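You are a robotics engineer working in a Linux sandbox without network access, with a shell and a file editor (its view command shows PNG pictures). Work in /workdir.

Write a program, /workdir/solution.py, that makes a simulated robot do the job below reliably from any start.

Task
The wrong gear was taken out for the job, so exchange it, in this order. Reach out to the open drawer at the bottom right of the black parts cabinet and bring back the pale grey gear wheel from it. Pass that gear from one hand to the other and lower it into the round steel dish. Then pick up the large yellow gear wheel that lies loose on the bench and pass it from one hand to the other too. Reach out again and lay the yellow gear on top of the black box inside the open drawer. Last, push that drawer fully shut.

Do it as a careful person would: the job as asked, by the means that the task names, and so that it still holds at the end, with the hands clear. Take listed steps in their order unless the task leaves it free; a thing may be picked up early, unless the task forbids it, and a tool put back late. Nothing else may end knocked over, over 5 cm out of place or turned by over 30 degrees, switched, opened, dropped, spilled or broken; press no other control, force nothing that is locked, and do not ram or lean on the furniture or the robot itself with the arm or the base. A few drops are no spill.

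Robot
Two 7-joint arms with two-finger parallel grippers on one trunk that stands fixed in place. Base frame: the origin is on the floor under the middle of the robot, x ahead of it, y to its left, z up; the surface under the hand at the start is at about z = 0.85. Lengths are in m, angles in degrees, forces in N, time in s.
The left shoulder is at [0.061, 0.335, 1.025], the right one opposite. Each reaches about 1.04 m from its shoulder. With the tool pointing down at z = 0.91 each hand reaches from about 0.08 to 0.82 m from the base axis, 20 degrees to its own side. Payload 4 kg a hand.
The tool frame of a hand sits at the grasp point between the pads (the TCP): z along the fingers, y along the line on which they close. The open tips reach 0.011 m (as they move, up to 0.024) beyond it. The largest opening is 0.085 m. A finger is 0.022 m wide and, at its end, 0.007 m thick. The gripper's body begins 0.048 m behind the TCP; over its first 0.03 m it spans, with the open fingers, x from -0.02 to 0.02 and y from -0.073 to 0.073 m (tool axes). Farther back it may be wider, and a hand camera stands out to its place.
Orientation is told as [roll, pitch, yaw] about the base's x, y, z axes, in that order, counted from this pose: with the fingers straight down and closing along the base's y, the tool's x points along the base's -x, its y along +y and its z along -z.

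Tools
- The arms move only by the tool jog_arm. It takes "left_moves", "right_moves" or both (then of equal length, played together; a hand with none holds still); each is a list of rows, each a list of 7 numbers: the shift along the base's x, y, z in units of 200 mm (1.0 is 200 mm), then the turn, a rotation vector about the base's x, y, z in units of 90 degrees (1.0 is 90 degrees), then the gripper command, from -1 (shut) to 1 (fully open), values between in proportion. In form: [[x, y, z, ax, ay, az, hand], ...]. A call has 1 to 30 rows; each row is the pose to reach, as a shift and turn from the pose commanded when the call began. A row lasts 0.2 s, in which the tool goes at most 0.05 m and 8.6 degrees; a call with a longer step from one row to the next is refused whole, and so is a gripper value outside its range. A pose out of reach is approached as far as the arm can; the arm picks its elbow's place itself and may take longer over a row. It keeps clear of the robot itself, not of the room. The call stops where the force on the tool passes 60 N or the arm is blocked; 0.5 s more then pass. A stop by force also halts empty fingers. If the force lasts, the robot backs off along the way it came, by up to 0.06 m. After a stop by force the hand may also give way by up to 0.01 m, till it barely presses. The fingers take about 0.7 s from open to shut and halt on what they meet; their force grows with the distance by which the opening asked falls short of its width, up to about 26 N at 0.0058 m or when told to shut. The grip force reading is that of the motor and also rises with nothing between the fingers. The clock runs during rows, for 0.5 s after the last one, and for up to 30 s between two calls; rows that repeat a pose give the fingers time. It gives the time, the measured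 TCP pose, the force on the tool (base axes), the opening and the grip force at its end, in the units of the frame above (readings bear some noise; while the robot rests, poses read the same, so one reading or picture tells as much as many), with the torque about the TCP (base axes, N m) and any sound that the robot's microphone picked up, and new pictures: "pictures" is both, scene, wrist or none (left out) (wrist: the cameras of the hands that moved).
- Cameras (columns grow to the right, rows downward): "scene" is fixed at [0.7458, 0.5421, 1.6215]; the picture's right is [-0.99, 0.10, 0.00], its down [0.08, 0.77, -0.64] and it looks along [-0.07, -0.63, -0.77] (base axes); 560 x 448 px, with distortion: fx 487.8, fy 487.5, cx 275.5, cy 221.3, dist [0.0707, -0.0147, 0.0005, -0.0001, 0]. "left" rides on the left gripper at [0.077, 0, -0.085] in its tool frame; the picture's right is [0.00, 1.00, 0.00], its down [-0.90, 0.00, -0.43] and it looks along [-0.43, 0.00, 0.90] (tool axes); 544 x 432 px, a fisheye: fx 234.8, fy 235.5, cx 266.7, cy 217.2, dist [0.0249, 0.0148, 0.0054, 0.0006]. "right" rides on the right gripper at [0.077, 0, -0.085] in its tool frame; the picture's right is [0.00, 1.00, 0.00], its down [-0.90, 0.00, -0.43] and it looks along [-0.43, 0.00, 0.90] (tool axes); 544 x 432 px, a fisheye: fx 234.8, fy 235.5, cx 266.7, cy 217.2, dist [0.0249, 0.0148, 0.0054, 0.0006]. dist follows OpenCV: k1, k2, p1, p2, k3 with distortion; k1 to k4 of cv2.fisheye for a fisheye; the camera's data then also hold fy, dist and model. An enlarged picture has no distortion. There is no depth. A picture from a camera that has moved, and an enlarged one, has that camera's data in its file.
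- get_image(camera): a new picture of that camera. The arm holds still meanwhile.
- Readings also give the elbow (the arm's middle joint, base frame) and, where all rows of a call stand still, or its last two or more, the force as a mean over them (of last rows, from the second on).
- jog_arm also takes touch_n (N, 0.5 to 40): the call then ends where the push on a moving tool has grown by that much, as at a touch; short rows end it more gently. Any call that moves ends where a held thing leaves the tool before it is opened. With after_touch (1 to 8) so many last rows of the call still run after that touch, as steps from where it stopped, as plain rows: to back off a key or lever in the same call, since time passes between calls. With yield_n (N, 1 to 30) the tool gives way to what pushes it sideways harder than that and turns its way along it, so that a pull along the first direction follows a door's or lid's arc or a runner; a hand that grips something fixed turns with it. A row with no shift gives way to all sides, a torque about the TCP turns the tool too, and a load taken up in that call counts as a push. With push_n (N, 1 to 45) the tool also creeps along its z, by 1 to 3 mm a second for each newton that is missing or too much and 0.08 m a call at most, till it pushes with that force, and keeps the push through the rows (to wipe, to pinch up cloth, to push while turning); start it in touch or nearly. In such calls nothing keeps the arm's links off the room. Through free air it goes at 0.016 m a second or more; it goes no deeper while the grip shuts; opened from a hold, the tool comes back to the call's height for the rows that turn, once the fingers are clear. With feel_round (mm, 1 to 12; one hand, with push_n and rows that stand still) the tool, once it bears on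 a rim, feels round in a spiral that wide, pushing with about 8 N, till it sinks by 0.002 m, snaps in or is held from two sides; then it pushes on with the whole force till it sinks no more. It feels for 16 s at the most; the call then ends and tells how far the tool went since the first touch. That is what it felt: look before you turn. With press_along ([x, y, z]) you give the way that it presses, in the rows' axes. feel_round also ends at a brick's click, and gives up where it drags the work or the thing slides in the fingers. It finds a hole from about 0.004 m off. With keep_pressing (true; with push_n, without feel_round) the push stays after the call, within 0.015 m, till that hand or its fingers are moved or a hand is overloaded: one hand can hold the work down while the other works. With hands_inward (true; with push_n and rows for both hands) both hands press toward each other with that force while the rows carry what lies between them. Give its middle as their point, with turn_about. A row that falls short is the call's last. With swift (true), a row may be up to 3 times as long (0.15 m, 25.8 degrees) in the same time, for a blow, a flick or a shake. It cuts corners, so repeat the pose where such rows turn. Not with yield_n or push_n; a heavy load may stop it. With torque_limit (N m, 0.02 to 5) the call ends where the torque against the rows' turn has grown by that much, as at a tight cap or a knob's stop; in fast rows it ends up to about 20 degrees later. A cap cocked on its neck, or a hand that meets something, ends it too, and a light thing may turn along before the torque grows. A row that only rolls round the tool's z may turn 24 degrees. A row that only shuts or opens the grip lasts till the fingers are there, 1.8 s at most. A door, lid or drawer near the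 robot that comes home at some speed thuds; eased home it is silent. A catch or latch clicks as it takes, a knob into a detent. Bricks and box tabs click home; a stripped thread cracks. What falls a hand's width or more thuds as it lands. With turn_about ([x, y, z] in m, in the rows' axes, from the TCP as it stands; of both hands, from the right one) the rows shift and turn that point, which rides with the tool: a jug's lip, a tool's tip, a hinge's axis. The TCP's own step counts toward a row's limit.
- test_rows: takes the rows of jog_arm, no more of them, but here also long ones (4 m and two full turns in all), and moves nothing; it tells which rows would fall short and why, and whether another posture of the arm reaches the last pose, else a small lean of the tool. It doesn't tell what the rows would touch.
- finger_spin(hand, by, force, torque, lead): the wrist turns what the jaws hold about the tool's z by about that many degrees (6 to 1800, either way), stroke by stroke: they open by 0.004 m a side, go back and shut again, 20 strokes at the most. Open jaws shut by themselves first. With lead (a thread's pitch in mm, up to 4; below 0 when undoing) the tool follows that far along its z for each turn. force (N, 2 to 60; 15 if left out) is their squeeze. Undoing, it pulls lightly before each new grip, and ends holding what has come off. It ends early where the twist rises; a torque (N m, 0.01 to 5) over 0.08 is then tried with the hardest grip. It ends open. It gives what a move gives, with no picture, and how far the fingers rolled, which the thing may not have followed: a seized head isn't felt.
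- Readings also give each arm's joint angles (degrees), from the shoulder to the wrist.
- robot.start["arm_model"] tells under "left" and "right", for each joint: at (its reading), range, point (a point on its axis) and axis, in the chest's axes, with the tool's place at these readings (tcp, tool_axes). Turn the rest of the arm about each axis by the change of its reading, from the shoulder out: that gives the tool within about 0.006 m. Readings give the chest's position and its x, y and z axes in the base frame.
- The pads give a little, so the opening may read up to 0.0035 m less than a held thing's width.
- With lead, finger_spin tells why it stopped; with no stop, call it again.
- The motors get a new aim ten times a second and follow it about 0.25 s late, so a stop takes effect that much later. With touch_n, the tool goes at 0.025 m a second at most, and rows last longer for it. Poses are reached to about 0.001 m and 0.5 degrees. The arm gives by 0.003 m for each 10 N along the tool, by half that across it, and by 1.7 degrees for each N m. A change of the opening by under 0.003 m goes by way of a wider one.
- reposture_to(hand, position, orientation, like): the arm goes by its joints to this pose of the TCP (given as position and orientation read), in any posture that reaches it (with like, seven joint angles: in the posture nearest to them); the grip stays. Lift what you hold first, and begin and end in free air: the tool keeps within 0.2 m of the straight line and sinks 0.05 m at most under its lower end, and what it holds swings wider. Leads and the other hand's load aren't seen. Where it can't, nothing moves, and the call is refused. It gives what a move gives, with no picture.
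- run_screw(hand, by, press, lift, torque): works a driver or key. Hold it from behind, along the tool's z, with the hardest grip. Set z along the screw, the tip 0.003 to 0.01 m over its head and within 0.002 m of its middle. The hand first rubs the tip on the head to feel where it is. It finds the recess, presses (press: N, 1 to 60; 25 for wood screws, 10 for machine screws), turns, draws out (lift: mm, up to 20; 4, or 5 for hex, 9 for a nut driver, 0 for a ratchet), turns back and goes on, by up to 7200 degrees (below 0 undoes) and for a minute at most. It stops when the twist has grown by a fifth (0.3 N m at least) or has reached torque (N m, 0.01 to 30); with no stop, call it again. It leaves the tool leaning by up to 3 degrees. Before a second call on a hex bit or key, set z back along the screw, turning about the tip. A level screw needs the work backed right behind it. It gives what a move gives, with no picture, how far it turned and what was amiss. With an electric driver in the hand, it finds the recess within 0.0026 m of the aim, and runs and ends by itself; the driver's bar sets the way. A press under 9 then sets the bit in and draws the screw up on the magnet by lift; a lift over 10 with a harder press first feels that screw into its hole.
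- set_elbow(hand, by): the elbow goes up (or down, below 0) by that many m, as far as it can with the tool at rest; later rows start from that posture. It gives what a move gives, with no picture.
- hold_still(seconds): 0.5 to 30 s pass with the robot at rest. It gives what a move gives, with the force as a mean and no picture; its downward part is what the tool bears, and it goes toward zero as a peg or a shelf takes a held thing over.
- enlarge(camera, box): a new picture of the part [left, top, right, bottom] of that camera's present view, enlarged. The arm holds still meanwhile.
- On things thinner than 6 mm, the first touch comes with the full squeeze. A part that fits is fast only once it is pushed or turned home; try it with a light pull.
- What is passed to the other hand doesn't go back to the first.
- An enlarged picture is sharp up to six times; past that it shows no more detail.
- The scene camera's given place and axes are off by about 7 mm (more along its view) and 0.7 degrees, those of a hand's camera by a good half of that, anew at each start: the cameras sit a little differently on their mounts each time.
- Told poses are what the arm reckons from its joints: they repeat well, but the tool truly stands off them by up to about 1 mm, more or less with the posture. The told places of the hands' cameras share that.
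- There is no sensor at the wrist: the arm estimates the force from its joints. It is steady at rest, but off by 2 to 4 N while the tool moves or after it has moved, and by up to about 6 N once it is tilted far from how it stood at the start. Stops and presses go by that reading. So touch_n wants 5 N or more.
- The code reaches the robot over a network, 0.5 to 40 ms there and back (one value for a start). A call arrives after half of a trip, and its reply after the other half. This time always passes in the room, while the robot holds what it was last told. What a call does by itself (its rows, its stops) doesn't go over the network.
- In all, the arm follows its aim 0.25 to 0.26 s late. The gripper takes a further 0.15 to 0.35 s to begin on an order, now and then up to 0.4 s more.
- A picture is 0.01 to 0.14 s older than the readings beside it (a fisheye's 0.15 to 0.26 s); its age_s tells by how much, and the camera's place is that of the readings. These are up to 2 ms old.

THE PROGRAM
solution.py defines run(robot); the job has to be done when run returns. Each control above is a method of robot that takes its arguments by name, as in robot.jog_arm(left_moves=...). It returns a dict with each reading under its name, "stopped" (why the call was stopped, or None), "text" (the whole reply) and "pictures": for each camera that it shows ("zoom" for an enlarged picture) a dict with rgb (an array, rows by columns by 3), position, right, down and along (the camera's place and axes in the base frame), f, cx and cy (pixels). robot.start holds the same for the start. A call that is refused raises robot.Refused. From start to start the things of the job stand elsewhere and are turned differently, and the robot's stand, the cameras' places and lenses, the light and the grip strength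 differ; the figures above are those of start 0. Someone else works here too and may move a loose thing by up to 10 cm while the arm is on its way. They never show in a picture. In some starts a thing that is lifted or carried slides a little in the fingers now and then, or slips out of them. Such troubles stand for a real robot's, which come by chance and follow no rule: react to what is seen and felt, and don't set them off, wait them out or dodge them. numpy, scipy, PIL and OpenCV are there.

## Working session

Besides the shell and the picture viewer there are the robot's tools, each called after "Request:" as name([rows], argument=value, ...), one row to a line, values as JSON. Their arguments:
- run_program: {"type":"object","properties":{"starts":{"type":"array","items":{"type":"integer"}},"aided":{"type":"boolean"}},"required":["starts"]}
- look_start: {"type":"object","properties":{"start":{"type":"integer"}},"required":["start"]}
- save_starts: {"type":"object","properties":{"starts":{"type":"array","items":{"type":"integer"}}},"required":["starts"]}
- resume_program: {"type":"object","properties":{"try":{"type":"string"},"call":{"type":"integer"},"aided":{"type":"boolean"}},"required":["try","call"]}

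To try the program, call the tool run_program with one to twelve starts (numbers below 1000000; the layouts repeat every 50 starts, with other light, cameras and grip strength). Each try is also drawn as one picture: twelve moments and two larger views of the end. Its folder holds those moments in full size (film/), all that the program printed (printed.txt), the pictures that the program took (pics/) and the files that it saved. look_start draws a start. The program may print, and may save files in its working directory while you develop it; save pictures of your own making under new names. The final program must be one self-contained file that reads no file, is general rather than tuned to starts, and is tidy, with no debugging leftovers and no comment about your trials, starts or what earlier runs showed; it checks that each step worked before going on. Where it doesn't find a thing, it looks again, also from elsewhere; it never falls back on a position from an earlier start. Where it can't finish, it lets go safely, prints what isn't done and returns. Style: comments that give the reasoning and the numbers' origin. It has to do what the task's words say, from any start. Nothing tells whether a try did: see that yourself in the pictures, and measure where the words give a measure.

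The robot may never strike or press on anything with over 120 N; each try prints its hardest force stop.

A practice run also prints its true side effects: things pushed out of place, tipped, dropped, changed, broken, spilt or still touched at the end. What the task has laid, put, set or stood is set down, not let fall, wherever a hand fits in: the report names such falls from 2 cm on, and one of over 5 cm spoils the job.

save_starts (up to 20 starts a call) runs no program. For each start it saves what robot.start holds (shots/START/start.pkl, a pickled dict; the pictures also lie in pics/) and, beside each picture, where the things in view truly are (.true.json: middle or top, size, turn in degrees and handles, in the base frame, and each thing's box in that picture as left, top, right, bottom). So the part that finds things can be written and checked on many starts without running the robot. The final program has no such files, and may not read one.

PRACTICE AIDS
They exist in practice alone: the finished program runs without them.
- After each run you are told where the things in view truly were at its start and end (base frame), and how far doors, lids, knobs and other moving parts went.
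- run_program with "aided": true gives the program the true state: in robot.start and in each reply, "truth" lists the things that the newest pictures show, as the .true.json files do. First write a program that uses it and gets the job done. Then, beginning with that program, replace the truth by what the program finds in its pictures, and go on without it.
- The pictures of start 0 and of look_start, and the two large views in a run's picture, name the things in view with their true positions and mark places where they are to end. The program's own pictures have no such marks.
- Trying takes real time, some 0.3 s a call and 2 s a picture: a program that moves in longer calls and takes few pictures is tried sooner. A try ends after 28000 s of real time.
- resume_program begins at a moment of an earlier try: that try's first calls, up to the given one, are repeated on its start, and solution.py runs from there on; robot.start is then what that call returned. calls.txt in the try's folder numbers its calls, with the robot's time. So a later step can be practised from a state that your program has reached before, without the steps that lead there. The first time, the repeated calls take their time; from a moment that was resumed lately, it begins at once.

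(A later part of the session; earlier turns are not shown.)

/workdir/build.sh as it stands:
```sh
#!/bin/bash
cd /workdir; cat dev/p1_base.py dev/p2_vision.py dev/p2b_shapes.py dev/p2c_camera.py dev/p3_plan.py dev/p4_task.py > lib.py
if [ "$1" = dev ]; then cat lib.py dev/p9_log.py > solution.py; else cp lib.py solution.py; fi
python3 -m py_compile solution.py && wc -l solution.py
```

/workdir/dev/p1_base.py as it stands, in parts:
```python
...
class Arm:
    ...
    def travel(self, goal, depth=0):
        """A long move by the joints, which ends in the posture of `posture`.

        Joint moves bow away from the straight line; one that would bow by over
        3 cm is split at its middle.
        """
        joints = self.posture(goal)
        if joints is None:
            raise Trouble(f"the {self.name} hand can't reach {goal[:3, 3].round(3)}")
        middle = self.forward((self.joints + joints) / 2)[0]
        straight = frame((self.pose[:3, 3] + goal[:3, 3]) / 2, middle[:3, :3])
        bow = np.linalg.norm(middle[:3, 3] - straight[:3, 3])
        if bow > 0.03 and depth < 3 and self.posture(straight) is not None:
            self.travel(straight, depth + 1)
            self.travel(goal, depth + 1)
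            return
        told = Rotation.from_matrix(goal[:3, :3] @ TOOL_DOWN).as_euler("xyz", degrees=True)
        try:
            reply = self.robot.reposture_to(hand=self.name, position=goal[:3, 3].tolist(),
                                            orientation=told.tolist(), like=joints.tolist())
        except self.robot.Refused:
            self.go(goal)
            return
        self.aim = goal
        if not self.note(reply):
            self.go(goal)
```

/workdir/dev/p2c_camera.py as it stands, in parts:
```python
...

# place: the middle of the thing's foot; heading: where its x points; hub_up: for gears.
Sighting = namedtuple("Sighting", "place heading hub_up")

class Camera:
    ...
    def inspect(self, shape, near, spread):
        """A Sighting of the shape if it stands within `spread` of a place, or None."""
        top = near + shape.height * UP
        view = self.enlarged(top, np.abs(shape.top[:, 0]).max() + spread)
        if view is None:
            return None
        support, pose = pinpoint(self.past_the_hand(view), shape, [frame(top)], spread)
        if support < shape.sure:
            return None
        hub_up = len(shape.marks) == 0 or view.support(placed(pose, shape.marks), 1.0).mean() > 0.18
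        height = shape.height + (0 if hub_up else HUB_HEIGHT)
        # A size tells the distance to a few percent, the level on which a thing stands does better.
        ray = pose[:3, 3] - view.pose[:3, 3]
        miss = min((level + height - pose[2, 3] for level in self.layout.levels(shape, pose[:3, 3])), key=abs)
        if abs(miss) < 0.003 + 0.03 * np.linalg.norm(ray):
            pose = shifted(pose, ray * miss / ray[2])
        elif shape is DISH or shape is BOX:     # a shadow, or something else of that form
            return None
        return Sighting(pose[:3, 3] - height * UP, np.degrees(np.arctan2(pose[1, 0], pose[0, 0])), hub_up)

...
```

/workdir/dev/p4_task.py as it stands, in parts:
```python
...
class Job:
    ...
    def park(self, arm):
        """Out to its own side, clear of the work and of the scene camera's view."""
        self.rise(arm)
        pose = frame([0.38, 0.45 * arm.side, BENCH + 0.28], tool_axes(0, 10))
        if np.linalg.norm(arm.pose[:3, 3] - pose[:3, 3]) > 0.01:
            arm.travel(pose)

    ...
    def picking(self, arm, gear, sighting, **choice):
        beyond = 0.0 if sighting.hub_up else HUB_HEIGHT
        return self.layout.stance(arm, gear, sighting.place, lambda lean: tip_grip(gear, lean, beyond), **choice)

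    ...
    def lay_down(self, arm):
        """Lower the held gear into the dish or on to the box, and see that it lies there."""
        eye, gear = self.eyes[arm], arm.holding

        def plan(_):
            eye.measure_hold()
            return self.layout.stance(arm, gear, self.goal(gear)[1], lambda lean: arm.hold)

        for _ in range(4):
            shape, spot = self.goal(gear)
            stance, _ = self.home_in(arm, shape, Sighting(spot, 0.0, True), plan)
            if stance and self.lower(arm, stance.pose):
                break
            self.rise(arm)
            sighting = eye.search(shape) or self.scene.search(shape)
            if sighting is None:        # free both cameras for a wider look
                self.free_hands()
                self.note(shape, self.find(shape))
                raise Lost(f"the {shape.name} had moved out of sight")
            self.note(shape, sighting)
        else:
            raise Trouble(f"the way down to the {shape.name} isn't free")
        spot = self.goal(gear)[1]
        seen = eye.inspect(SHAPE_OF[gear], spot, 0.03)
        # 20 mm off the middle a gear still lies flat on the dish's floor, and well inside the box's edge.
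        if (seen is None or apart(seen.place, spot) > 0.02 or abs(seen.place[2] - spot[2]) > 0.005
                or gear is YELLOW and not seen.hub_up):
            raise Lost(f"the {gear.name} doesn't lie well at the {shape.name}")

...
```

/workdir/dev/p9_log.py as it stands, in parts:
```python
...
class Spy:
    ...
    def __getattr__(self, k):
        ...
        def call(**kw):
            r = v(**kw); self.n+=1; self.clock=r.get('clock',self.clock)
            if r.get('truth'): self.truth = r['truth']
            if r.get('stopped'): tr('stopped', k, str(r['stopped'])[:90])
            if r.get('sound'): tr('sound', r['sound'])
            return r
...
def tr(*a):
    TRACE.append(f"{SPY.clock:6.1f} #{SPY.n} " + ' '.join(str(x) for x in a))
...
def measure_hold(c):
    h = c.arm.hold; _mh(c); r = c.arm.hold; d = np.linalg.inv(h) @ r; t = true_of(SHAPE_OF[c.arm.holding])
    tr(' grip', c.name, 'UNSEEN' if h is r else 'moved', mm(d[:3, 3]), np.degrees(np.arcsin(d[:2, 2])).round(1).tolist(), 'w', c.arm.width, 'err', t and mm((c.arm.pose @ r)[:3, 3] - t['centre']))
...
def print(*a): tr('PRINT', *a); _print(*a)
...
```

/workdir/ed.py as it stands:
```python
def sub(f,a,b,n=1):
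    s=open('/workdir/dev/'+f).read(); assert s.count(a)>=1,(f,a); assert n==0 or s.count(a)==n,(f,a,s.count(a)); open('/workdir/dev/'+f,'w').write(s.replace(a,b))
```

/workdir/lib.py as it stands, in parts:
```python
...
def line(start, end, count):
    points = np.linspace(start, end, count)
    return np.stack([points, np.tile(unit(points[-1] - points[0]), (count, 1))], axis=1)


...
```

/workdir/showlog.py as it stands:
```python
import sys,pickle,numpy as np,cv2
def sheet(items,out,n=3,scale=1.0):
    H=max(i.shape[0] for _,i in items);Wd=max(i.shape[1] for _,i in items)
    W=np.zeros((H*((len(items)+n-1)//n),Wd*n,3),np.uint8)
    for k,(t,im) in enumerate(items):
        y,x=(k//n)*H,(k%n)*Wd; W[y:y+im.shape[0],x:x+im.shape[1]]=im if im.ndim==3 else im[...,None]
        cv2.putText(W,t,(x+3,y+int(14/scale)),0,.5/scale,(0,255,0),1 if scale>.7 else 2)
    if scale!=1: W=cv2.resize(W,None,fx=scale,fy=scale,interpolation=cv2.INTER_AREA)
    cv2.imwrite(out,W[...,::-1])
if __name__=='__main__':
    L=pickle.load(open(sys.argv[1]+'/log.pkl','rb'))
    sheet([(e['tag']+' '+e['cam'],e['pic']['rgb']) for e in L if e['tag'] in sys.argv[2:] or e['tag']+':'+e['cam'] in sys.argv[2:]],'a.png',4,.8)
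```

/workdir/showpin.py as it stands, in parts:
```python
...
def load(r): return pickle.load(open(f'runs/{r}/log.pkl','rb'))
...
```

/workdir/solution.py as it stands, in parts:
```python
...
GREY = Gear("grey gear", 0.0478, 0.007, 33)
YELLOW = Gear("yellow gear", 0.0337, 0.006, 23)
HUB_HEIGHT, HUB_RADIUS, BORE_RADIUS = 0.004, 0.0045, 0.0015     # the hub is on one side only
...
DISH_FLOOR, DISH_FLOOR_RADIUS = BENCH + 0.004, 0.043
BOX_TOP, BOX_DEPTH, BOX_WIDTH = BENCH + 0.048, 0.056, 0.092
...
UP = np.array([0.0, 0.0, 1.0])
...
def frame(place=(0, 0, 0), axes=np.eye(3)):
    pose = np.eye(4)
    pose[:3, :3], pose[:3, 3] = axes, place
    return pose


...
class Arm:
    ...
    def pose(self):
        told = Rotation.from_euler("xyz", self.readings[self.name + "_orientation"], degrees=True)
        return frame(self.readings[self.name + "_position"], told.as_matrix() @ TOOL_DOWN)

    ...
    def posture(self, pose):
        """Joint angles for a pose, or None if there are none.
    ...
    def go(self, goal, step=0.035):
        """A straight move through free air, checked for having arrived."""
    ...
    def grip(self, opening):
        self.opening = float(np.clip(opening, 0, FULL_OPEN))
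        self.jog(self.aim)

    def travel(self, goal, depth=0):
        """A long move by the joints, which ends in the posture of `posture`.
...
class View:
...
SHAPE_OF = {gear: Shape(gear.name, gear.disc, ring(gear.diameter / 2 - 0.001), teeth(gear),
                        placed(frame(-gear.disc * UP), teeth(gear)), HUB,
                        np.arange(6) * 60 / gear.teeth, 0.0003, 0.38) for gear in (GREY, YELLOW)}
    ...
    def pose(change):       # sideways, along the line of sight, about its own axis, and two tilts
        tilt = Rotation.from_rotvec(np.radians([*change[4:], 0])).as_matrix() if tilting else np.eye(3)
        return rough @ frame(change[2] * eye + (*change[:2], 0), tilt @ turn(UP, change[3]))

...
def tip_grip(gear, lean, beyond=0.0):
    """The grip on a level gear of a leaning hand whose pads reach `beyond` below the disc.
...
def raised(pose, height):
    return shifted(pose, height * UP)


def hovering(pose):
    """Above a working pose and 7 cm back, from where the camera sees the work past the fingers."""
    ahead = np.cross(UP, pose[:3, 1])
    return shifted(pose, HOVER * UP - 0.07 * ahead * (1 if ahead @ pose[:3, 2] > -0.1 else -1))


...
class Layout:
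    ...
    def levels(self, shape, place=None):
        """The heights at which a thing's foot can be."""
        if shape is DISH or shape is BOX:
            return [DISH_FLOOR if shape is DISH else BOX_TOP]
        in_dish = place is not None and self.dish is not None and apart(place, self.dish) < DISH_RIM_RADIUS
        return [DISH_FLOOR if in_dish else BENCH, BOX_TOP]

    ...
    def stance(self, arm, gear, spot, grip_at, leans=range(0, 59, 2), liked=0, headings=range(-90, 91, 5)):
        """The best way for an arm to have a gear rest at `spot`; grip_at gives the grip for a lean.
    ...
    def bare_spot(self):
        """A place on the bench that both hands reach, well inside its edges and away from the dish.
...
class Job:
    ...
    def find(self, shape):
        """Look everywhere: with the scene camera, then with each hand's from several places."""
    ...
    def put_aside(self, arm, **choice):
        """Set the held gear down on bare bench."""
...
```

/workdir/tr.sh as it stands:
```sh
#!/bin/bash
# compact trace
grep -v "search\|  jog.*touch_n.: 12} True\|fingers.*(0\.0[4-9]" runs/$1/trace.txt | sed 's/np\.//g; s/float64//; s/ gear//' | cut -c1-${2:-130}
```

```bash
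cd /workdir && grep -n "#5[0-9] \|#6[0-2] \|#7[0-2] " runs/014_start8/trace.txt | grep "pin\|inspect" | cut -c1-170; grep -n "#5[0-9] \|#6[0-4] " runs/014_start5/trace.txt | grep "pin\|inspect" | cut -c1-170;  grep -n "#8[0-9] " runs/014_start4/trace.txt | grep "pin\|inspect" | cut -c1-170; cat showpin.py
```

```text
37:  85.0 #51   pin7 grey gear -0.03 hub 0.02 z 0.8839 ([0.709, -0.104, 0.852], 180)
38:  85.0 #51  inspect scene None err None
39:  85.0 #52   pin8 grey gear 0.77 hub -0.02 z 0.8707 ([0.709, -0.104, 0.852], 180)
40:  85.0 #52  inspect scene ([0.7064, -0.0918, 0.85], np.False_) err [-2.6, 12.2]
43:  96.5 #58   pin9 grey gear 0.50 hub 0.05 z 0.8575 ([0.709, -0.104, 0.852], 180)
44:  96.5 #58  inspect right ([0.7108, -0.1023, 0.85], np.False_) err [1.8, 1.7]
45:  99.1 #61   pin10 grey gear 0.74 hub -0.00 z 0.8570 ([0.709, -0.104, 0.852], 180)
46:  99.1 #61  inspect right ([0.7126, -0.103, 0.85], np.False_) err [3.6, 1.0]
51: 111.4 #72   pin11 grey gear 0.27 hub 0.00 z 0.9641 ([0.64, -0.103, 0.955], 175)
52: 111.4 #72   pin12 grey gear 0.70 hub 0.02 z 0.9607 ([0.64, -0.103, 0.955], 175)
41:  87.1 #52   pin9 grey gear 0.03 hub -0.03 z 0.8746 ([0.649, 0.049, 0.852], 180)
42:  87.1 #52  inspect scene None err None
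43:  87.1 #53   pin10 grey gear 0.22 hub 0.43 z 0.8641 ([0.649, 0.049, 0.852], 180)
44:  87.1 #53  inspect scene None err None
45:  87.1 #54   pin11 grey gear 0.73 hub -0.00 z 0.8662 ([0.649, 0.049, 0.852], 180)
46:  87.1 #54  inspect scene ([0.6556, 0.0379, 0.85], np.False_) err [6.6, -11.1]
49:  99.6 #60   pin12 grey gear 0.63 hub 0.03 z 0.8574 ([0.649, 0.049, 0.852], 180)
50:  99.6 #60  inspect right ([0.649, 0.048, 0.85], np.False_) err [-0.0, -1.0]
51: 102.3 #63   pin13 grey gear 0.91 hub -0.00 z 0.8573 ([0.649, 0.049, 0.852], 180)
52: 102.3 #63  inspect right ([0.6509, 0.0488, 0.85], np.False_) err [1.9, -0.2]
52: 138.7 #83   pin13 grey gear 0.96 hub 0.00 z 0.8659 ([0.403, 0.278, 0.859], 180)
53: 138.7 #83  inspect left ([0.4033, 0.2778, 0.854], np.False_) err [0.3, -0.2]
56: 141.5 #86   pin14 yellow gear 0.47 hub 0.71 z 0.8554 ([0.665, -0.365, 0.855], 0)
57: 141.5 #86  inspect scene ([0.659, -0.3642, 0.85], np.True_) err [-6.0, 0.8]
from dv import *
import sys
def load(r): return pickle.load(open(f'runs/{r}/log.pkl','rb'))
def view_of(e):
    v=View(dict(rgb=e['rgb'],f=e['focal'][0],fy=e['focal'][1],cx=e['centre'][0],cy=e['centre'][1],right=[1,0,0],down=[0,1,0],along=[0,0,1],position=[0,0,0]),e['pose'])
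    if 'free' in e: v.free=np.unpackbits(e['free'])[:v.free.size].reshape(v.free.shape)
    return v
SH={s.name:s for s in (DISH,BOX,*SHAPE_OF.values())}
if __name__=='__main__':
    it=[]
    for a in sys.argv[1:]:
        r,ks=a.split(':'); L=load(r)
        for k in (range(len(L)) if ks=='all' else map(int,ks.split(','))):
            e=L[k]; v=view_of(e); im=draw(v,placed(e['found'],SH[e['shape']].top),gamma=.7)
            im[v.free==0,2]=120
            it.append((f"{k} {e['shape'][:6]} {e['support']:.2f}",im))
    sheet(it,'a.png',min(len(it),6 if len(it)>8 else 4),.55 if len(it)>8 else .75)
```

```bash
cd /workdir && cat > e1.py <<'EOF'
from ed import sub
sub('p2c_camera.py', '''# place: the middle of the thing's foot; heading: where its x points; hub_up: for gears.
Sighting = namedtuple("Sighting", "place heading hub_up")''',
'''# place: the spot under the thing's middle; heading: where its x points.
# For gears: which side is up, and the gap between the disc and that spot.
Sighting = namedtuple("Sighting", "place heading hub_up gap", defaults=(0.0, True, 0.0))''')
sub('p2c_camera.py', '''        height = shape.height + (0 if hub_up else HUB_HEIGHT)
        # A size tells the distance to a few percent, the level on which a thing stands does better.
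        ray = pose[:3, 3] - view.pose[:3, 3]
        miss = min((level + height - pose[2, 3] for level in self.layout.levels(shape, pose[:3, 3])), key=abs)
        if abs(miss)''', '''        # A size tells the distance to a few percent, the level on which a thing stands does better.
        ray = pose[:3, 3] - view.pose[:3, 3]
        _, miss, gap = min((abs(miss), miss, gap) for level in self.layout.levels(shape, pose[:3, 3])
                           for gap in ([0.0] if hub_up else [0.0, HUB_HEIGHT])
                           for miss in [level + gap + shape.height - pose[2, 3]])
        if abs(miss)''')
sub('p2c_camera.py', '''        return Sighting(pose[:3, 3] - height * UP, np.degrees(np.arctan2(pose[1, 0], pose[0, 0])), hub_up)''',
'''        heading = np.degrees(np.arctan2(pose[1, 0], pose[0, 0]))
        return Sighting(pose[:3, 3] - (gap + shape.height) * UP, heading, hub_up, gap)''')
sub('p4_task.py', '''        beyond = 0.0 if sighting.hub_up else HUB_HEIGHT
        return self.layout.stance(arm, gear, sighting.place, lambda lean: tip_grip(gear, lean, beyond), **choice)''',
'''        return self.layout.stance(arm, gear, sighting.place, lambda lean: tip_grip(gear, lean, sighting.gap), **choice)''')
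sub('p4_task.py', 'Sighting(spot, 0.0, True)', 'Sighting(spot)')
EOF
python3 e1.py
cat > dev/f_turn.py <<'EOF'

# dev: the yellow gear gets dropped hub down after its pass; the grey one is skipped
_ho = Job.hand_over
def hand_over(self, giver, flip):
    if giver.holding is not YELLOW: return _ho(self, giver, flip)
    taker = _ho(self, giver, True)
    self.park(giver)
    st = self.layout.stance(taker, YELLOW, self.layout.bare_spot() + (0.02, -0.05, 0), lambda lean: taker.hold)
    taker.travel(hovering(st.pose)); taker.go(raised(st.pose, DROP)); taker.holding = None; taker.grip(0.06)
    return taker
Job.hand_over = hand_over
DROP = 0.012
_dl = Job.deliver
Job.deliver = lambda self, gear: None if gear is GREY and SKIP else _dl(self, gear)
SKIP = False
EOF
./build.sh dev; cat dev/f_turn.py >> solution.py
```

```text
1176 solution.py
```

Request:
run_program(starts=[0,13], aided=true)

```text
start 0: the program ran to its end; ended at 292 s after 174 calls; force stops 0; side effects: gear yellow tipped; picture: runs/015_start0/film.png
truly, at the start (base frame, m): large gear wheel middle [0.923, 0.019, 0.903], turned -90.0 degrees; parts dish middle [0.76, 0.13, 0.867], turned -121.0 degrees; large gear wheel middle [0.81, -0.076, 0.855], turned -84.0 degrees; project box middle [0.927, 0.021, 0.886], turned -90.0 degrees; bottom-row far-right drawer middle [0.953, 0.021, 0.889], slid to 0.115 (shut 0.0, open 0.118)
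truly, at the end (base frame, m): large gear wheel middle [0.76, 0.13, 0.859], turned 14.0 degrees; parts dish middle [0.76, 0.13, 0.867], turned -121.0 degrees; large gear wheel middle [0.579, 0.033, 0.855], turned -10.0 degrees; project box middle [0.927, 0.021, 0.886], turned -90.0 degrees; bottom-row far-right drawer middle [0.953, 0.021, 0.889], slid to 0.1155 (shut 0.0, open 0.118); sweep button middle [0.637, 0.558, 0.883], slid to -0.0 (shut 0.0, open 0.003); servo tester switch middle [0.637, 0.594, 0.882], turned to -12.0 degrees (shut -12.0, open 12.0); servo angle dial middle [0.641, 0.638, 0.889], turned to -0.0 degrees (shut -90.0, open 90.0); battery pack middle [0.691, 0.562, 0.896], turned -90.0 degrees; servo tester middle [0.665, 0.6, 0.884], turned -90.0 degrees; servo horn middle [0.699, 0.628, 0.921], turned to -0.0 degrees (shut -92.0, open 92.0)
truly, parts that move: bottom-row far-right drawer slides from 0 (shut) to 118 (open) mm: 115 at the start, 115 to 115.5 on the way, 115.5 at the end; sweep button slides from 0 (shut) to 3 (open) mm: -0 at the start, -0 to -0 on the way, -0 at the end; servo tester switch turns from -12 (shut) to 12 (open) degrees: -12 at the start, -12 to -12 on the way, -12 at the end; servo angle dial turns from -90 (shut) to 90 (open) degrees: -0 at the start, -0 to -0 on the way, -0 at the end; servo horn turns from -92 (shut) to 92 (open) degrees: -0 at the start, -0 to -0 on the way, -0 at the end; fourth-lowest-row far-right drawer slides from 0 (shut) to 118 (open) mm: 0 at the start, 0 to 0 on the way, 0 at the end; fifth-lowest-row far-right drawer slides from 0 (shut) to 118 (open) mm: 4 at the start, 4 to 4 on the way, 4 at the end; third-lowest-row far-right drawer slides from 0 (shut) to 118 (open) mm: 0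 at the start, 0 to 0 on the way, 0 at the end
Stopped: the left hand didn't get to [0.479 0.035 0.974]. Not done: yellow gear on to the box; drawer shut.

start 13: the program ran to its end; ended at 409 s after 250 calls; force stops 0; side effects: none; picture: runs/015_start13/film.png
truly, at the start (base frame, m): large gear wheel middle [0.823, -0.181, 0.903], turned -90.0 degrees; parts dish middle [0.352, 0.247, 0.867], turned 1.0 degrees; large gear wheel middle [0.561, -0.405, 0.855], turned -7.0 degrees; project box middle [0.827, -0.179, 0.886], turned -90.0 degrees; bottom-row far-right drawer middle [0.853, -0.179, 0.889], slid to 0.115 (shut 0.0, open 0.118); sweep button middle [0.537, 0.358, 0.883], slid to -0.0 (shut 0.0, open 0.003); battery pack middle [0.591, 0.362, 0.896], turned -90.0 degrees; servo tester switch middle [0.537, 0.394, 0.882], turned to -12.0 degrees (shut -12.0, open 12.0); servo tester middle [0.565, 0.4, 0.884], turned -90.0 degrees; servo horn middle [0.599, 0.428, 0.921], turned to -0.0 degrees (shut -92.0, open 92.0); servo angle dial middle [0.541, 0.438, 0.889], turned to -0.0 degrees (shut -90.0, open 90.0)
truly, at the end (base frame, m): large gear wheel middle [0.353, 0.246, 0.859], turned 1.0 degrees; parts dish middle [0.352, 0.246, 0.867], turned 1.0 degrees; large gear wheel middle [0.941, -0.179, 0.903], turned 101.0 degrees; project box middle [0.941, -0.179, 0.886], turned -90.0 degrees; bottom-row far-right drawer middle [0.969, -0.179, 0.889], slid to 0.0 (shut 0.0, open 0.118); servo angle dial middle [0.541, 0.438, 0.889], turned to -0.0 degrees (shut -90.0, open 90.0); servo tester switch middle [0.537, 0.394, 0.882], turned to -12.0 degrees (shut -12.0, open 12.0); servo horn middle [0.599, 0.428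, 0.921], turned to -0.0 degrees (shut -92.0, open 92.0); sweep button middle [0.537, 0.358, 0.883], slid to -0.0 (shut 0.0, open 0.003); servo tester middle [0.565, 0.4, 0.884], turned -90.0 degrees; battery pack middle [0.591, 0.362, 0.896], turned -90.0 degrees; practice board middle [0.57, 0.54, 0.858], turned -86.0 degrees; jumper wire middle [0.529, 0.601, 0.852], turned -55.0 degrees; flux brush middle [0.538, 0.675, 0.866], turned -32.0 degrees; jumper wire middle [0.57, 0.629, 0.852], turned -15.0 degrees; three-way terminal block middle [0.628, 0.565, 0.857], turned -62.0 degrees
truly, parts that move: bottom-row far-right drawer slides from 0 (shut) to 118 (open) mm: 115 at the start, -0 to 115.9 on the way, 0 at the end; sweep button slides from 0 (shut) to 3 (open) mm: -0 at the start, -0 to -0 on the way, -0 at the end; servo tester switch turns from -12 (shut) to 12 (open) degrees: -12 at the start, -12 to -12 on the way, -12 at the end; servo horn turns from -92 (shut) to 92 (open) degrees: -0 at the start, -0 to -0 on the way, -0 at the end; servo angle dial turns from -90 (shut) to 90 (open) degrees: -0 at the start, -0 to -0 on the way, -0 at the end; third-lowest-row far-right drawer slides from 0 (shut) to 118 (open) mm: 0 at the start, 0 to 0 on the way, 0 at the end; fourth-lowest-row far-right drawer slides from 0 (shut) to 118 (open) mm: 0 at the start, 0 to 0 on the way, 0 at the end; fourth-lowest-row seventh-from-left drawer slides from 0 (shut) to 118 (open) mm: 0 at the start, 0 to 0 on the way, 0 at the end
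Looking again: the yellow gear slipped from the right hand.
The gears are exchanged and the drawer is shut.
```

```bash
cd /workdir && for s in 0 13; do echo == $s; ./tr.sh 015_start$s 200 | grep -v "jog right {} \|jog left {} " | sed -n '/find yellow/,$p' | sed -n '14,100p' | cut -c1-170; done; tail -12 runs/015_start0/calls.txt | cut -c1-250
```

```text
== 0
 174.0 #108 hand_over right 
 192.3 #116   pin18 yellow 0.78 hub 0.85 z 0.9734 ([0.581, 0.032, 0.974], 72)
 192.3 #116  grip right moved [0.1, -0.0, 0.7] [0.1, 0.2] w 0.0336 err [-0.3, 1.7, -1.5]
 198.2 #119  fingers left (0,) 0.0336 lag [-0.2, -0.2, 0.0] [0.5767, 0.0539, 0.9754]
 219.2 #130 free_hands
 230.0 #135 find yellow
 230.0 #137   pin19 yellow 0.78 hub -0.01 z 0.8685 ([0.599, -0.017, 0.855], 180)
 230.0 #137  inspect scene ([0.5995, -0.0243, 0.85], False_) err [0.5, -7.3]
 230.0 #137 pick left yellow 
 242.9 #143   pin20 yellow 0.84 hub -0.12 z 0.8614 ([0.599, -0.017, 0.855], 180)
 242.9 #143  inspect left ([0.5989, -0.0147, 0.85], False_) err [-0.1, 2.3]
 245.3 #146   pin21 yellow 0.89 hub -0.01 z 0.8607 ([0.599, -0.017, 0.855], 180)
 245.3 #146  inspect left ([0.5991, -0.0157, 0.85], False_) err [0.1, 1.3]
 246.2 #147  stance left cost 31 lean 62 head 0 stretch 0.434
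 249.9 #150   jog left {'touch_n': 8} True miss [-0.2, -0.1, 4.1] [-3.3, 0.8, 5.2]
 252.2 #152  fingers left (0,) 0.0333 lag [-0.2, 0.1, -0.2] [0.5882, -0.0156, 0.8706]
 255.4 #156   pin22 yellow 0.83 hub -0.14 z 0.9597 ([0.529, -0.016, 0.954], 180)
 255.4 #156  grip left moved [0.6, -0.0, 0.3] [0.0, -1.0] w 0.0333 err [0.6, 0.6, 2.7]
 255.4 #156 put_aside left
 264.7 #159 PRINT Stopped: the left hand didn't get to [0.479 0.035 0.974]. Not done: yellow on to the box; drawer shut.
 264.7 #159 free_hands
 264.7 #159 put_aside left
 278.7 #166   jog left {'touch_n': 8} True miss [-0.2, -0.4, 3.9] [-2.0, 1.6, 4.9]
== 13
 180.8 #116 hand_over left 
 202.3 #126   pin26 yellow 0.77 hub 0.73 z 0.9671 ([0.581, -0.024, 0.969], 97)
 202.3 #126  grip left moved [-0.2, 0.0, 0.4] [3.5, 0.7] w 0.0337 err [-0.8, -2.3, -1.4]
 208.8 #129  fingers right (0,) 0.034 lag [-0.0, -0.3, -0.5] [0.5734, -0.0457, 0.9733]
 223.7 #137 stopped reposture_to stopped (right hand): the held thing left the tool; the commanded pose is now the measured
 223.7 #137 PRINT Looking again: the yellow slipped from the right hand.
 223.7 #137 free_hands
 231.9 #141 find yellow
 231.9 #143   pin27 yellow 0.60 hub -0.01 z 0.8535 ([0.463, 0.089, 0.851], 180)
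 231.9 #143  inspect scene ([0.4607, 0.0734, 0.85], False_) err [-2.3, -15.6]
 231.9 #143 pick left yellow 
 241.7 #148   pin28 yellow 0.85 hub -0.03 z 0.8564 ([0.463, 0.089, 0.851], 180)
 241.7 #148  inspect left ([0.4632, 0.0892, 0.85], False_) err [0.2, 0.2]
 244.3 #151   pin29 yellow 0.96 hub -0.00 z 0.8555 ([0.463, 0.089, 0.851], 180)
 244.3 #151  inspect left ([0.4637, 0.0889, 0.85], False_) err [0.7, -0.1]
 245.5 #152  stance left cost 0 lean 0 head 0 stretch 0.498
 249.8 #155   jog left {'touch_n': 8} True miss [0.5, -0.1, 2.8] [-1.3, 0.3, 6.5]
 252.4 #157  fingers left (0,) 0.0337 lag [0.4, -0.4, 1.1] [0.4641, 0.0885, 0.8741]
 255.7 #161   pin30 yellow 0.76 hub 0.00 z 0.9581 ([0.392, 0.089, 0.954], 179)
 255.7 #161  grip left moved [-0.9, 0.1, 2.1] [-0.2, 1.0] w 0.0337 err [1.0, -0.4, 1.1]
 255.7 #161 hand_over left 
 277.6 #171   pin31 yellow 0.67 hub 0.02 z 1.0042 ([0.58, -0.027, 1.004], 99)
 277.6 #171  grip left moved [0.3, -0.0, 0.5] [-0.3, -0.0] w 0.0337 err [0.2, 1.1, -0.2]
 283.9 #174  fingers right (0,) 0.0337 lag [-0.1, 0.0, 0.1] [0.5803, -0.0471, 1.0037]
 305.6 #184 free_hands
 314.1 #188 find yellow
 314.1 #190   pin32 yellow 0.67 hub 0.84 z 0.8580 ([0.599, -0.075, 0.855], 0)
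 314.1 #190  inspect scene ([0.5986, -0.0875, 0.85], True_) err [-0.4, -12.5]
 314.1 #190 pick right yellow 
 323.9 #195   pin33 yellow 0.85 hub 0.92 z 0.8568 ([0.599, -0.075, 0.855], 0)
 323.9 #195  inspect right ([0.6006, -0.0746, 0.85], True_) err [1.6, 0.4]
 326.5 #198   pin34 yellow 0.87 hub 0.83 z 0.8561 ([0.599, -0.075, 0.855], 0)
 326.5 #198  inspect right ([0.6006, -0.0751, 0.85], True_) err [1.6, -0.1]
 327.7 #199  stance right cost 0 lean 24 head 0 stretch 0.498
 331.5 #202   jog right {'touch_n': 8} True miss [-0.1, 0.5, 3.1] [-2.8, -1.7, 6.8]
 333.4 #204  fingers right (0,) 0.0337 lag [0.2, 0.1, 0.2] [0.5987, -0.075, 0.8758]
 336.9 #208   pin35 yellow 0.84 hub 0.84 z 0.9552 ([0.529, -0.074, 0.955], 0)
 336.9 #208  grip right moved [-0.4, 0.0, -0.6] [0.5, 0.6] w 0.0337 err [1.2, -0.8, -2.8]
 336.9 #208 lay_down right
 340.0 #210   pin36 yellow 0.84 hub 0.85 z 0.9552 ([0.529, -0.074, 0.955], 0)
 340.0 #210  grip right moved [0.0, 0.0, -0.1] [0.1, 0.3] w 0.0337 err [1.2, -0.8, -2.8]
 346.1 #213   pin37 black box 0.94 hub 0.00 z 0.8950 ([0.826, -0.179, 0.886], 0)
 346.1 #213  inspect right ([0.8272, -0.1799, 0.898], (0.2)) err [1.2, -0.9]
 347.3 #215   pin38 yellow 0.79 hub 0.88 z 1.0023 ([0.757, -0.188, 1.002], 0)
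 347.3 #215  grip right moved [0.4, 0.0, -1.8] [0.1, -0.5] w 0.0333 err [0.8, -0.5, -2.7]
 350.5 #217   pin39 black box 0.94 hub 0.00 z 0.8948 ([0.826, -0.179, 0.886], 0)
 350.5 #217  inspect right ([0.8273, -0.18, 0.898], (0.2)) err [1.3, -1.0]
 351.7 #219   pin40 yellow 0.80 hub 0.87 z 1.0023 ([0.757, -0.188, 1.002], 0)
 351.7 #219  grip right moved [-0.0, -0.0, 0.0] [-0.1, 0.0] w 0.0333 err [0.8, -0.5, -2.7]
 351.7 #219  stance right cost 13 lean 24 head 0 stretch 0.677
 358.7 #222   jog right {'touch_n': 8} True miss [0.2, 0.3, 2.8] [0.3, -0.2, 2.0]
 364.9 #228   pin41 yellow 0.94 hub 0.92 z 0.9072 ([0.826, -0.179, 0.903], 0)
 364.9 #228  inspect right ([0.8279, -0.1798, 0.898], True_) err [1.9, -0.8]
 371.3 #230 shut_drawer
 373.6 #231  fingers right (0,) 0.0 lag [0.6, 0.0, 0.2] [0.3806, -0.45, 1.1302]
 392.2 #238   jog right {'touch_n': 10} True miss [0.4, -0.2, -0.5] [-2.7, 0.3, 2.3]
 409.1 #250 PRINT Thes are exchanged and the drawer is shut.
162 272.2 s reposture_to
163 274.0 s reposture_to
164 275.1 s jog_arm
165 277.0 s jog_arm
166 278.7 s jog_arm
167 279.4 s jog_arm
168 280.6 s jog_arm
169 281.9 s jog_arm
170 283.0 s jog_arm
171 285.2 s reposture_to
172 287.4 s reposture_to
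173 292.3 s reposture_to
```

View /workdir/runs/015_start0/film.png

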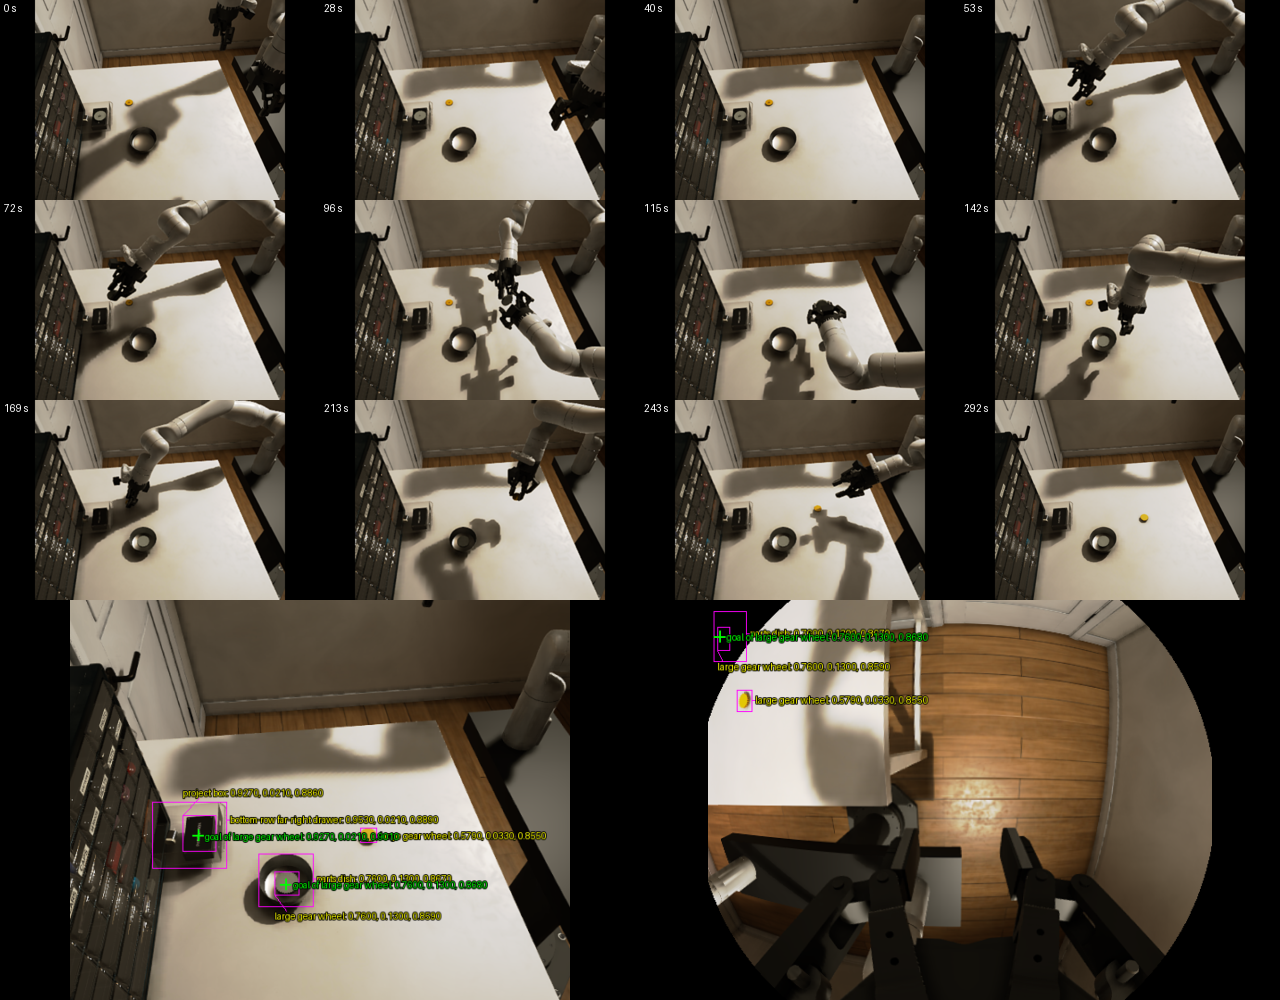

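```bash
cd /workdir && cat t7.py; cat dv.py | head -40; python3 - <<'EOF'
import pickle
s=pickle.load(open('shots/0/start.pkl','rb'))
print(s['arm_model']['left']['range'], s['arm_model']['right']['range'])
EOF
sed -n 150,162p runs/015_start0/calls.txt
```

```text
from dv import *
class Rb: pass
st=pickle.load(open('shots/0/start.pkl','rb')); rb=Rb(); rb.start=st
arms=[Arm(rb,n,dict(st)) for n in ('right','left')]; print(arms[0].limits.T)
for box in ((.777,-.23),(.927,.12),(.777,.12),(.927,-.13)):
    lay=Layout(); lay.drawer=frame([*box,BOX_TOP]); lay.dish=np.array([.55,box[1]+.15,DISH_FLOOR]); print(box,lay.bare_spot())
    for a,b in (arms,arms[::-1]):
        out=[]
        for g,flip,gl,tl in [(GREY,1,0,0),(GREY,1,58,0),(GREY,1,50,30),(GREY,1,0,30),(YELLOW,1,0,46),(YELLOW,1,44,46),(YELLOW,1,0,20),(YELLOW,0,0,0),(YELLOW,0,44,0)]:
            a.hold=tip_grip(g,gl); grip=tip_grip(g,tl,.004) if flip else side_grip(g)
            c,m=min((lay.meeting(a,b,frame(axes=turn(UP,q)@turn([1,0,0],180*flip))@np.linalg.inv(grip)) for q in (90,-90)),key=lambda o:o[0])
            out.append(f'{c:.0f}/{m[2,3]-BENCH:.2f}' if m is not None else 'X')
        sg=Sighting(lay.bare_spot(),0,False); s=lay.stance(a,YELLOW,sg.place,lambda l:tip_grip(YELLOW,l,.004),leans=[62]); a.hold=s.grip
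        s2=lay.stance(a,YELLOW,sg.place,lambda l:a.hold,leans=[-46],headings=range(90,271,10))
        low=lambda s:into(s.pose,hand_points(.046)); f=lambda s:np.sort(low(s)[:,2][into(np.linalg.inv(s.pose),low(s))[:,2]<-.03])[0]-BENCH
        print(' ',a.name,*out,'| turn',round(s.cost),round(f(s),4),round(s2.cost),round(f(s2),4),s2.pose[:3,2],a.posture(s.pose).round(),a.posture(s2.pose).round())
import pickle,numpy as np,cv2,glob,json,time
from lib import *
from showlog import sheet
np.set_printoptions(suppress=True,linewidth=200,precision=3)
def logs(r): return pickle.load(open(f'runs/{r}/log.pkl','rb'))
def truth(e,n,D=None):
    c=[t for t in e['truth'] if n in t['name'] and 'size' in t and (D is None or abs(max(t['size'])-D)<.004)]
    return c[0] if c else None
def draw(v,*outs,gamma=.6,s=1):
    im=(255*(v.rgb/255.)**gamma).astype('uint8'); im=cv2.resize(im,None,fx=s,fy=s,interpolation=cv2.INTER_CUBIC)
    for k,o in enumerate(outs):
        for p in (v.project(o[:,0])+.5)*s-.5:
            if np.abs(p).max()<5000: cv2.circle(im,(int(round(p[0])),int(round(p[1]))),0 if s==1 else 1,[(255,0,0),(0,255,0),(0,80,255)][k%3],-1)
    return im
def calib(e):
    v=View(e['pic']); T=e['poses'][e['cam']]; o=placed(T,finger_outline(e['w'][e['cam']]))
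    at=lambda s: o-np.array([v.pose[:3,:3]@s,[0,0,0]])
    g=np.arange(-.010,.0101,.001)
    s0=max((np.array(s) for s in itertools.product(g,g,g[::3])),key=lambda s:v.support(at(s),2.0,.5).mean())
    s=s0+v.fit(lambda d:at(s0+d),[.0005,.0005,.001])
    return np.linalg.inv(T)@v.pose@frame(s),s,v.support(at(s),1.0).mean(),draw(v,at(s),s=2)[150:520]
[[-175.0, 175.0], [-126.0, 126.0], [-175.0, 175.0], [2.0, 145.0], [-175.0, 175.0], [-117.0, 117.0], [-175.0, 175.0]] [[-175.0, 175.0], [-126.0, 126.0], [-175.0, 175.0], [2.0, 145.0], [-175.0, 175.0], [-117.0, 117.0], [-175.0, 175.0]]
150 249.9 s jog_arm
151 250.6 s jog_arm
152 252.2 s jog_arm
153 253.3 s jog_arm
154 254.4 s jog_arm
155 255.4 s hold_still
156 255.4 s enlarge
157 263.3 s jog_arm
158 264.0 s jog_arm
159 264.7 s jog_arm
160 269.9 s reposture_to
161 270.9 s reposture_to
162 272.2 s reposture_to
```

```bash
cd /workdir && python3 - <<'EOF'
from ed import sub
sub('p9_log.py', '''            r = v(**kw); self.n+=1;''', '''            try: r = v(**kw)
            except self._r.Refused as e: tr('REFUSED', k, str(e)[:300]); raise
            self.n+=1;''')
EOF
cat > dev/f_exp.py <<'EOF'

def do(self):
    self.layout.drawer = frame([0.927, 0.021, BOX_TOP]); self.layout.dish = np.array([.76, .13, DISH_FLOOR])
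    arm = self.arms[1]; arm.opening = 0; arm.holding = YELLOW; arm.hold = tip_grip(YELLOW, 62, .004)
    self.eyes[arm].measure_hold()
    st = self.layout.stance(arm, arm.holding, self.layout.bare_spot(), lambda lean: arm.hold, leans=[-46], headings=range(90, 271, 10))
    print(arm.joints, arm.posture(hovering(st.pose)), hovering(st.pose), arm.pose)
    self.put_aside(arm, leans=[-46], headings=range(90, 271, 10))
    self.park(arm); self.find(SHAPE_OF[YELLOW])
Job.do = do
EOF
./build.sh dev; cat dev/f_exp.py >> solution.py
```

```text
1178 solution.py
```

Request:
resume_program(try="runs/015_start0", call=155, aided=true)

```text
start 0: the program crashed; ended at 255 s after 0 calls; force stops 0; side effects: gear yellow tipped; gear yellow is still touched; picture: runs/016_start0/film.png
truly, at the start (base frame, m): large gear wheel middle [0.923, 0.019, 0.903], turned -90.0 degrees; parts dish middle [0.76, 0.13, 0.867], turned -121.0 degrees; large gear wheel middle [0.81, -0.076, 0.855], turned -84.0 degrees; project box middle [0.927, 0.021, 0.886], turned -90.0 degrees; bottom-row far-right drawer middle [0.953, 0.021, 0.889], slid to 0.115 (shut 0.0, open 0.118)
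truly, at the end (base frame, m): large gear wheel middle [0.76, 0.13, 0.859], turned 14.0 degrees; parts dish middle [0.76, 0.13, 0.867], turned -121.0 degrees; large gear wheel middle [0.529, -0.016, 0.954], turned -10.0 degrees; project box middle [0.927, 0.021, 0.886], turned -90.0 degrees; bottom-row far-right drawer middle [0.953, 0.021, 0.889], slid to 0.1155 (shut 0.0, open 0.118)
truly, parts that move: bottom-row far-right drawer slides from 0 (shut) to 118 (open) mm: 115 at the start, 115 to 115.5 on the way, 115.5 at the end; sweep button slides from 0 (shut) to 3 (open) mm: -0 at the start, -0 to -0 on the way, -0 at the end; servo tester switch turns from -12 (shut) to 12 (open) degrees: -12 at the start, -12 to -12 on the way, -12 at the end; servo angle dial turns from -90 (shut) to 90 (open) degrees: -0 at the start, -0 to -0 on the way, -0 at the end; servo horn turns from -92 (shut) to 92 (open) degrees: -0 at the start, -0 to -0 on the way, -0 at the end; fourth-lowest-row far-right drawer slides from 0 (shut) to 118 (open) mm: 0 at the start, 0 to 0 on the way, 0 at the end; fifth-lowest-row far-right drawer slides from 0 (shut) to 118 (open) mm: 4 at the start, 4 to 4 on the way, 4 at the end; third-lowest-row far-right drawer slides from 0 (shut) to 118 (open) mm: 0 at the start, 0 to 0 on the way, 0 at the end
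Traceback (most recent call last):
  File "solution.py", line 1175, in run
    try: _run(SPY)
         ~~~~^^^^^
  File "solution.py", line 1094, in run
    job = Job(robot)
  File "solution.py", line 765, in __init__
    self.scene = Camera(robot, self.layout)
                 ~~~~~~^^^^^^^^^^^^^^^^^^^^
  File "solution.py", line 515, in __init__
    self.optics = robot.start["pictures"][self.name]
                  ~~~~~~~~~~~~~~~~~~~~~~~^^^^^^^^^^^
KeyError: 'scene'
```

```bash
cd /workdir && cat >> dev/f_exp.py <<'EOF'
_init = Job.__init__
def init(self, robot):
    robot.start["pictures"] = {n: robot.get_image(camera=n)["pictures"][n] for n in ("scene", "left", "right")}
    _init(self, robot)
Job.__init__ = init
EOF
./build.sh dev; cat dev/f_exp.py >> solution.py
```

```text
1178 solution.py
```

Request:
resume_program(try="runs/015_start0", call=155, aided=true)

```text
start 0: the program ran to its end; ended at 282 s after 20 calls; force stops 0; side effects: none; picture: runs/017_start0/film.png
truly, at the start (base frame, m): large gear wheel middle [0.923, 0.019, 0.903], turned -90.0 degrees; parts dish middle [0.76, 0.13, 0.867], turned -121.0 degrees; large gear wheel middle [0.81, -0.076, 0.855], turned -84.0 degrees; project box middle [0.927, 0.021, 0.886], turned -90.0 degrees; bottom-row far-right drawer middle [0.953, 0.021, 0.889], slid to 0.115 (shut 0.0, open 0.118)
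truly, at the end (base frame, m): large gear wheel middle [0.76, 0.13, 0.859], turned 14.0 degrees; parts dish middle [0.76, 0.13, 0.867], turned -121.0 degrees; large gear wheel middle [0.556, 0.035, 0.855], turned -33.0 degrees; project box middle [0.927, 0.021, 0.886], turned -90.0 degrees; bottom-row far-right drawer middle [0.953, 0.021, 0.889], slid to 0.1155 (shut 0.0, open 0.118); battery pack middle [0.691, 0.562, 0.896], turned -90.0 degrees; servo tester middle [0.665, 0.6, 0.884], turned -90.0 degrees
truly, parts that move: bottom-row far-right drawer slides from 0 (shut) to 118 (open) mm: 115 at the start, 115 to 115.5 on the way, 115.5 at the end
[  32.3   40.5  -43.1  114.4  104.7   76.5 -137.8] [ 14.60910917  32.3189237  -57.87997369 115.98379366  87.67695889
  65.50212388  58.93799036] [[-6.94658370e-01  1.22464680e-16  7.19339800e-01  4.83773155e-01]
 [ 8.50711150e-17  1.00000000e+00 -8.80937184e-17  3.54536780e-02]
 [-7.19339800e-01  0.00000000e+00 -6.94658370e-01  9.74145983e-01]
 [ 0.00000000e+00  0.00000000e+00  0.00000000e+00  1.00000000e+00]] [[ 0.46946513 -0.00215391  0.88294839  0.5182    ]
 [-0.00245814 -0.99999634 -0.00113245 -0.0156    ]
 [ 0.88294759 -0.00163876 -0.4694687   0.97      ]
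 [ 0.          0.          0.          1.        ]]
The gears are exchanged and the drawer is shut.
```

```bash
cd /workdir && cat runs/017_start0/trace.txt | cut -c1-400
```

```text
 256.5 #5   pin0 yellow gear 0.45 hub -0.08 z 0.9660 ([0.529, -0.016, 0.955], 180)
 256.5 #5  grip left moved [-4.3, 0.1, 7.0] [-24.7, 2.9] w 0.0333 err [-4.4, 0.5, 8.3]
 256.5 #5 PRINT [  32.3   40.5  -43.1  114.4  104.7   76.5 -137.8] [ 14.60910917  32.3189237  -57.87997369 115.98379366  87.67695889
  65.50212388  58.93799036] [[-6.94658370e-01  1.22464680e-16  7.19339800e-01  4.83773155e-01]
 [ 8.50711150e-17  1.00000000e+00 -8.80937184e-17  3.54536780e-02]
 [-7.19339800e-01  0.00000000e+00 -6.94658370e-01  9.74145983e-01]
 [ 0.00000000e+00  0.00000000e+00  0.00000000e+00  1.00000000e+00]] [[ 0.46946513 -0.00215391  0.88294839  0.5182    ]
 [-0.00245814 -0.99999634 -0.00113245 -0.0156    ]
 [ 0.88294759 -0.00163876 -0.4694687   0.97      ]
 [ 0.          0.          0.          1.        ]]
 256.5 #5 put_aside left
 256.5 #5 REFUSED reposture_to it found no way there; nothing moved
 267.9 #9   jog left {'touch_n': 12} True miss [0.1, 0.1, 0.5] [-3.6, 0.3, -0.1]
 269.6 #10   jog left {'touch_n': 8} True miss [0.4, -0.5, 3.9] [-3.6, 0.3, 4.4]
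 271.4 #12  fingers left (0.042300000000000004,) 0.042 lag [0.7, -0.1, 0.8] [0.5549, 0.0349, 0.8748]
 281.9 #17 find yellow gear
 281.9 #17 search yellow gear
 281.9 #19   pin1 yellow gear 0.80 hub 0.84 z 0.8594 ([0.556, 0.035, 0.855], 0)
 281.9 #19  inspect scene ([0.5566, 0.0268, 0.85], np.True_) err [0.6, -8.2]
 281.9 #19 PRINT The gears are exchanged and the drawer is shut.
```

```bash
cd /workdir && python3 - <<'EOF'
from ed import sub
sub('p1_base.py', '''        Joint moves bow away from the straight line; one that would bow by over
        3 cm is split at its middle.
''', '''        Joint moves bow away from the straight line. One that would bow by over
        3 cm, or turn a joint by nearly half a turn, is split at its middle.
''')
sub('p1_base.py', '''        if bow > 0.03 and depth < 3 and self.posture(straight) is not None:
''', '''        sweep = np.abs(joints - self.joints).max()
        if (bow > 0.03 or sweep > 150) and depth < 3 and self.posture(straight) is not None:
''')
EOF
./build.sh dev
```

```text
1179 solution.py
```

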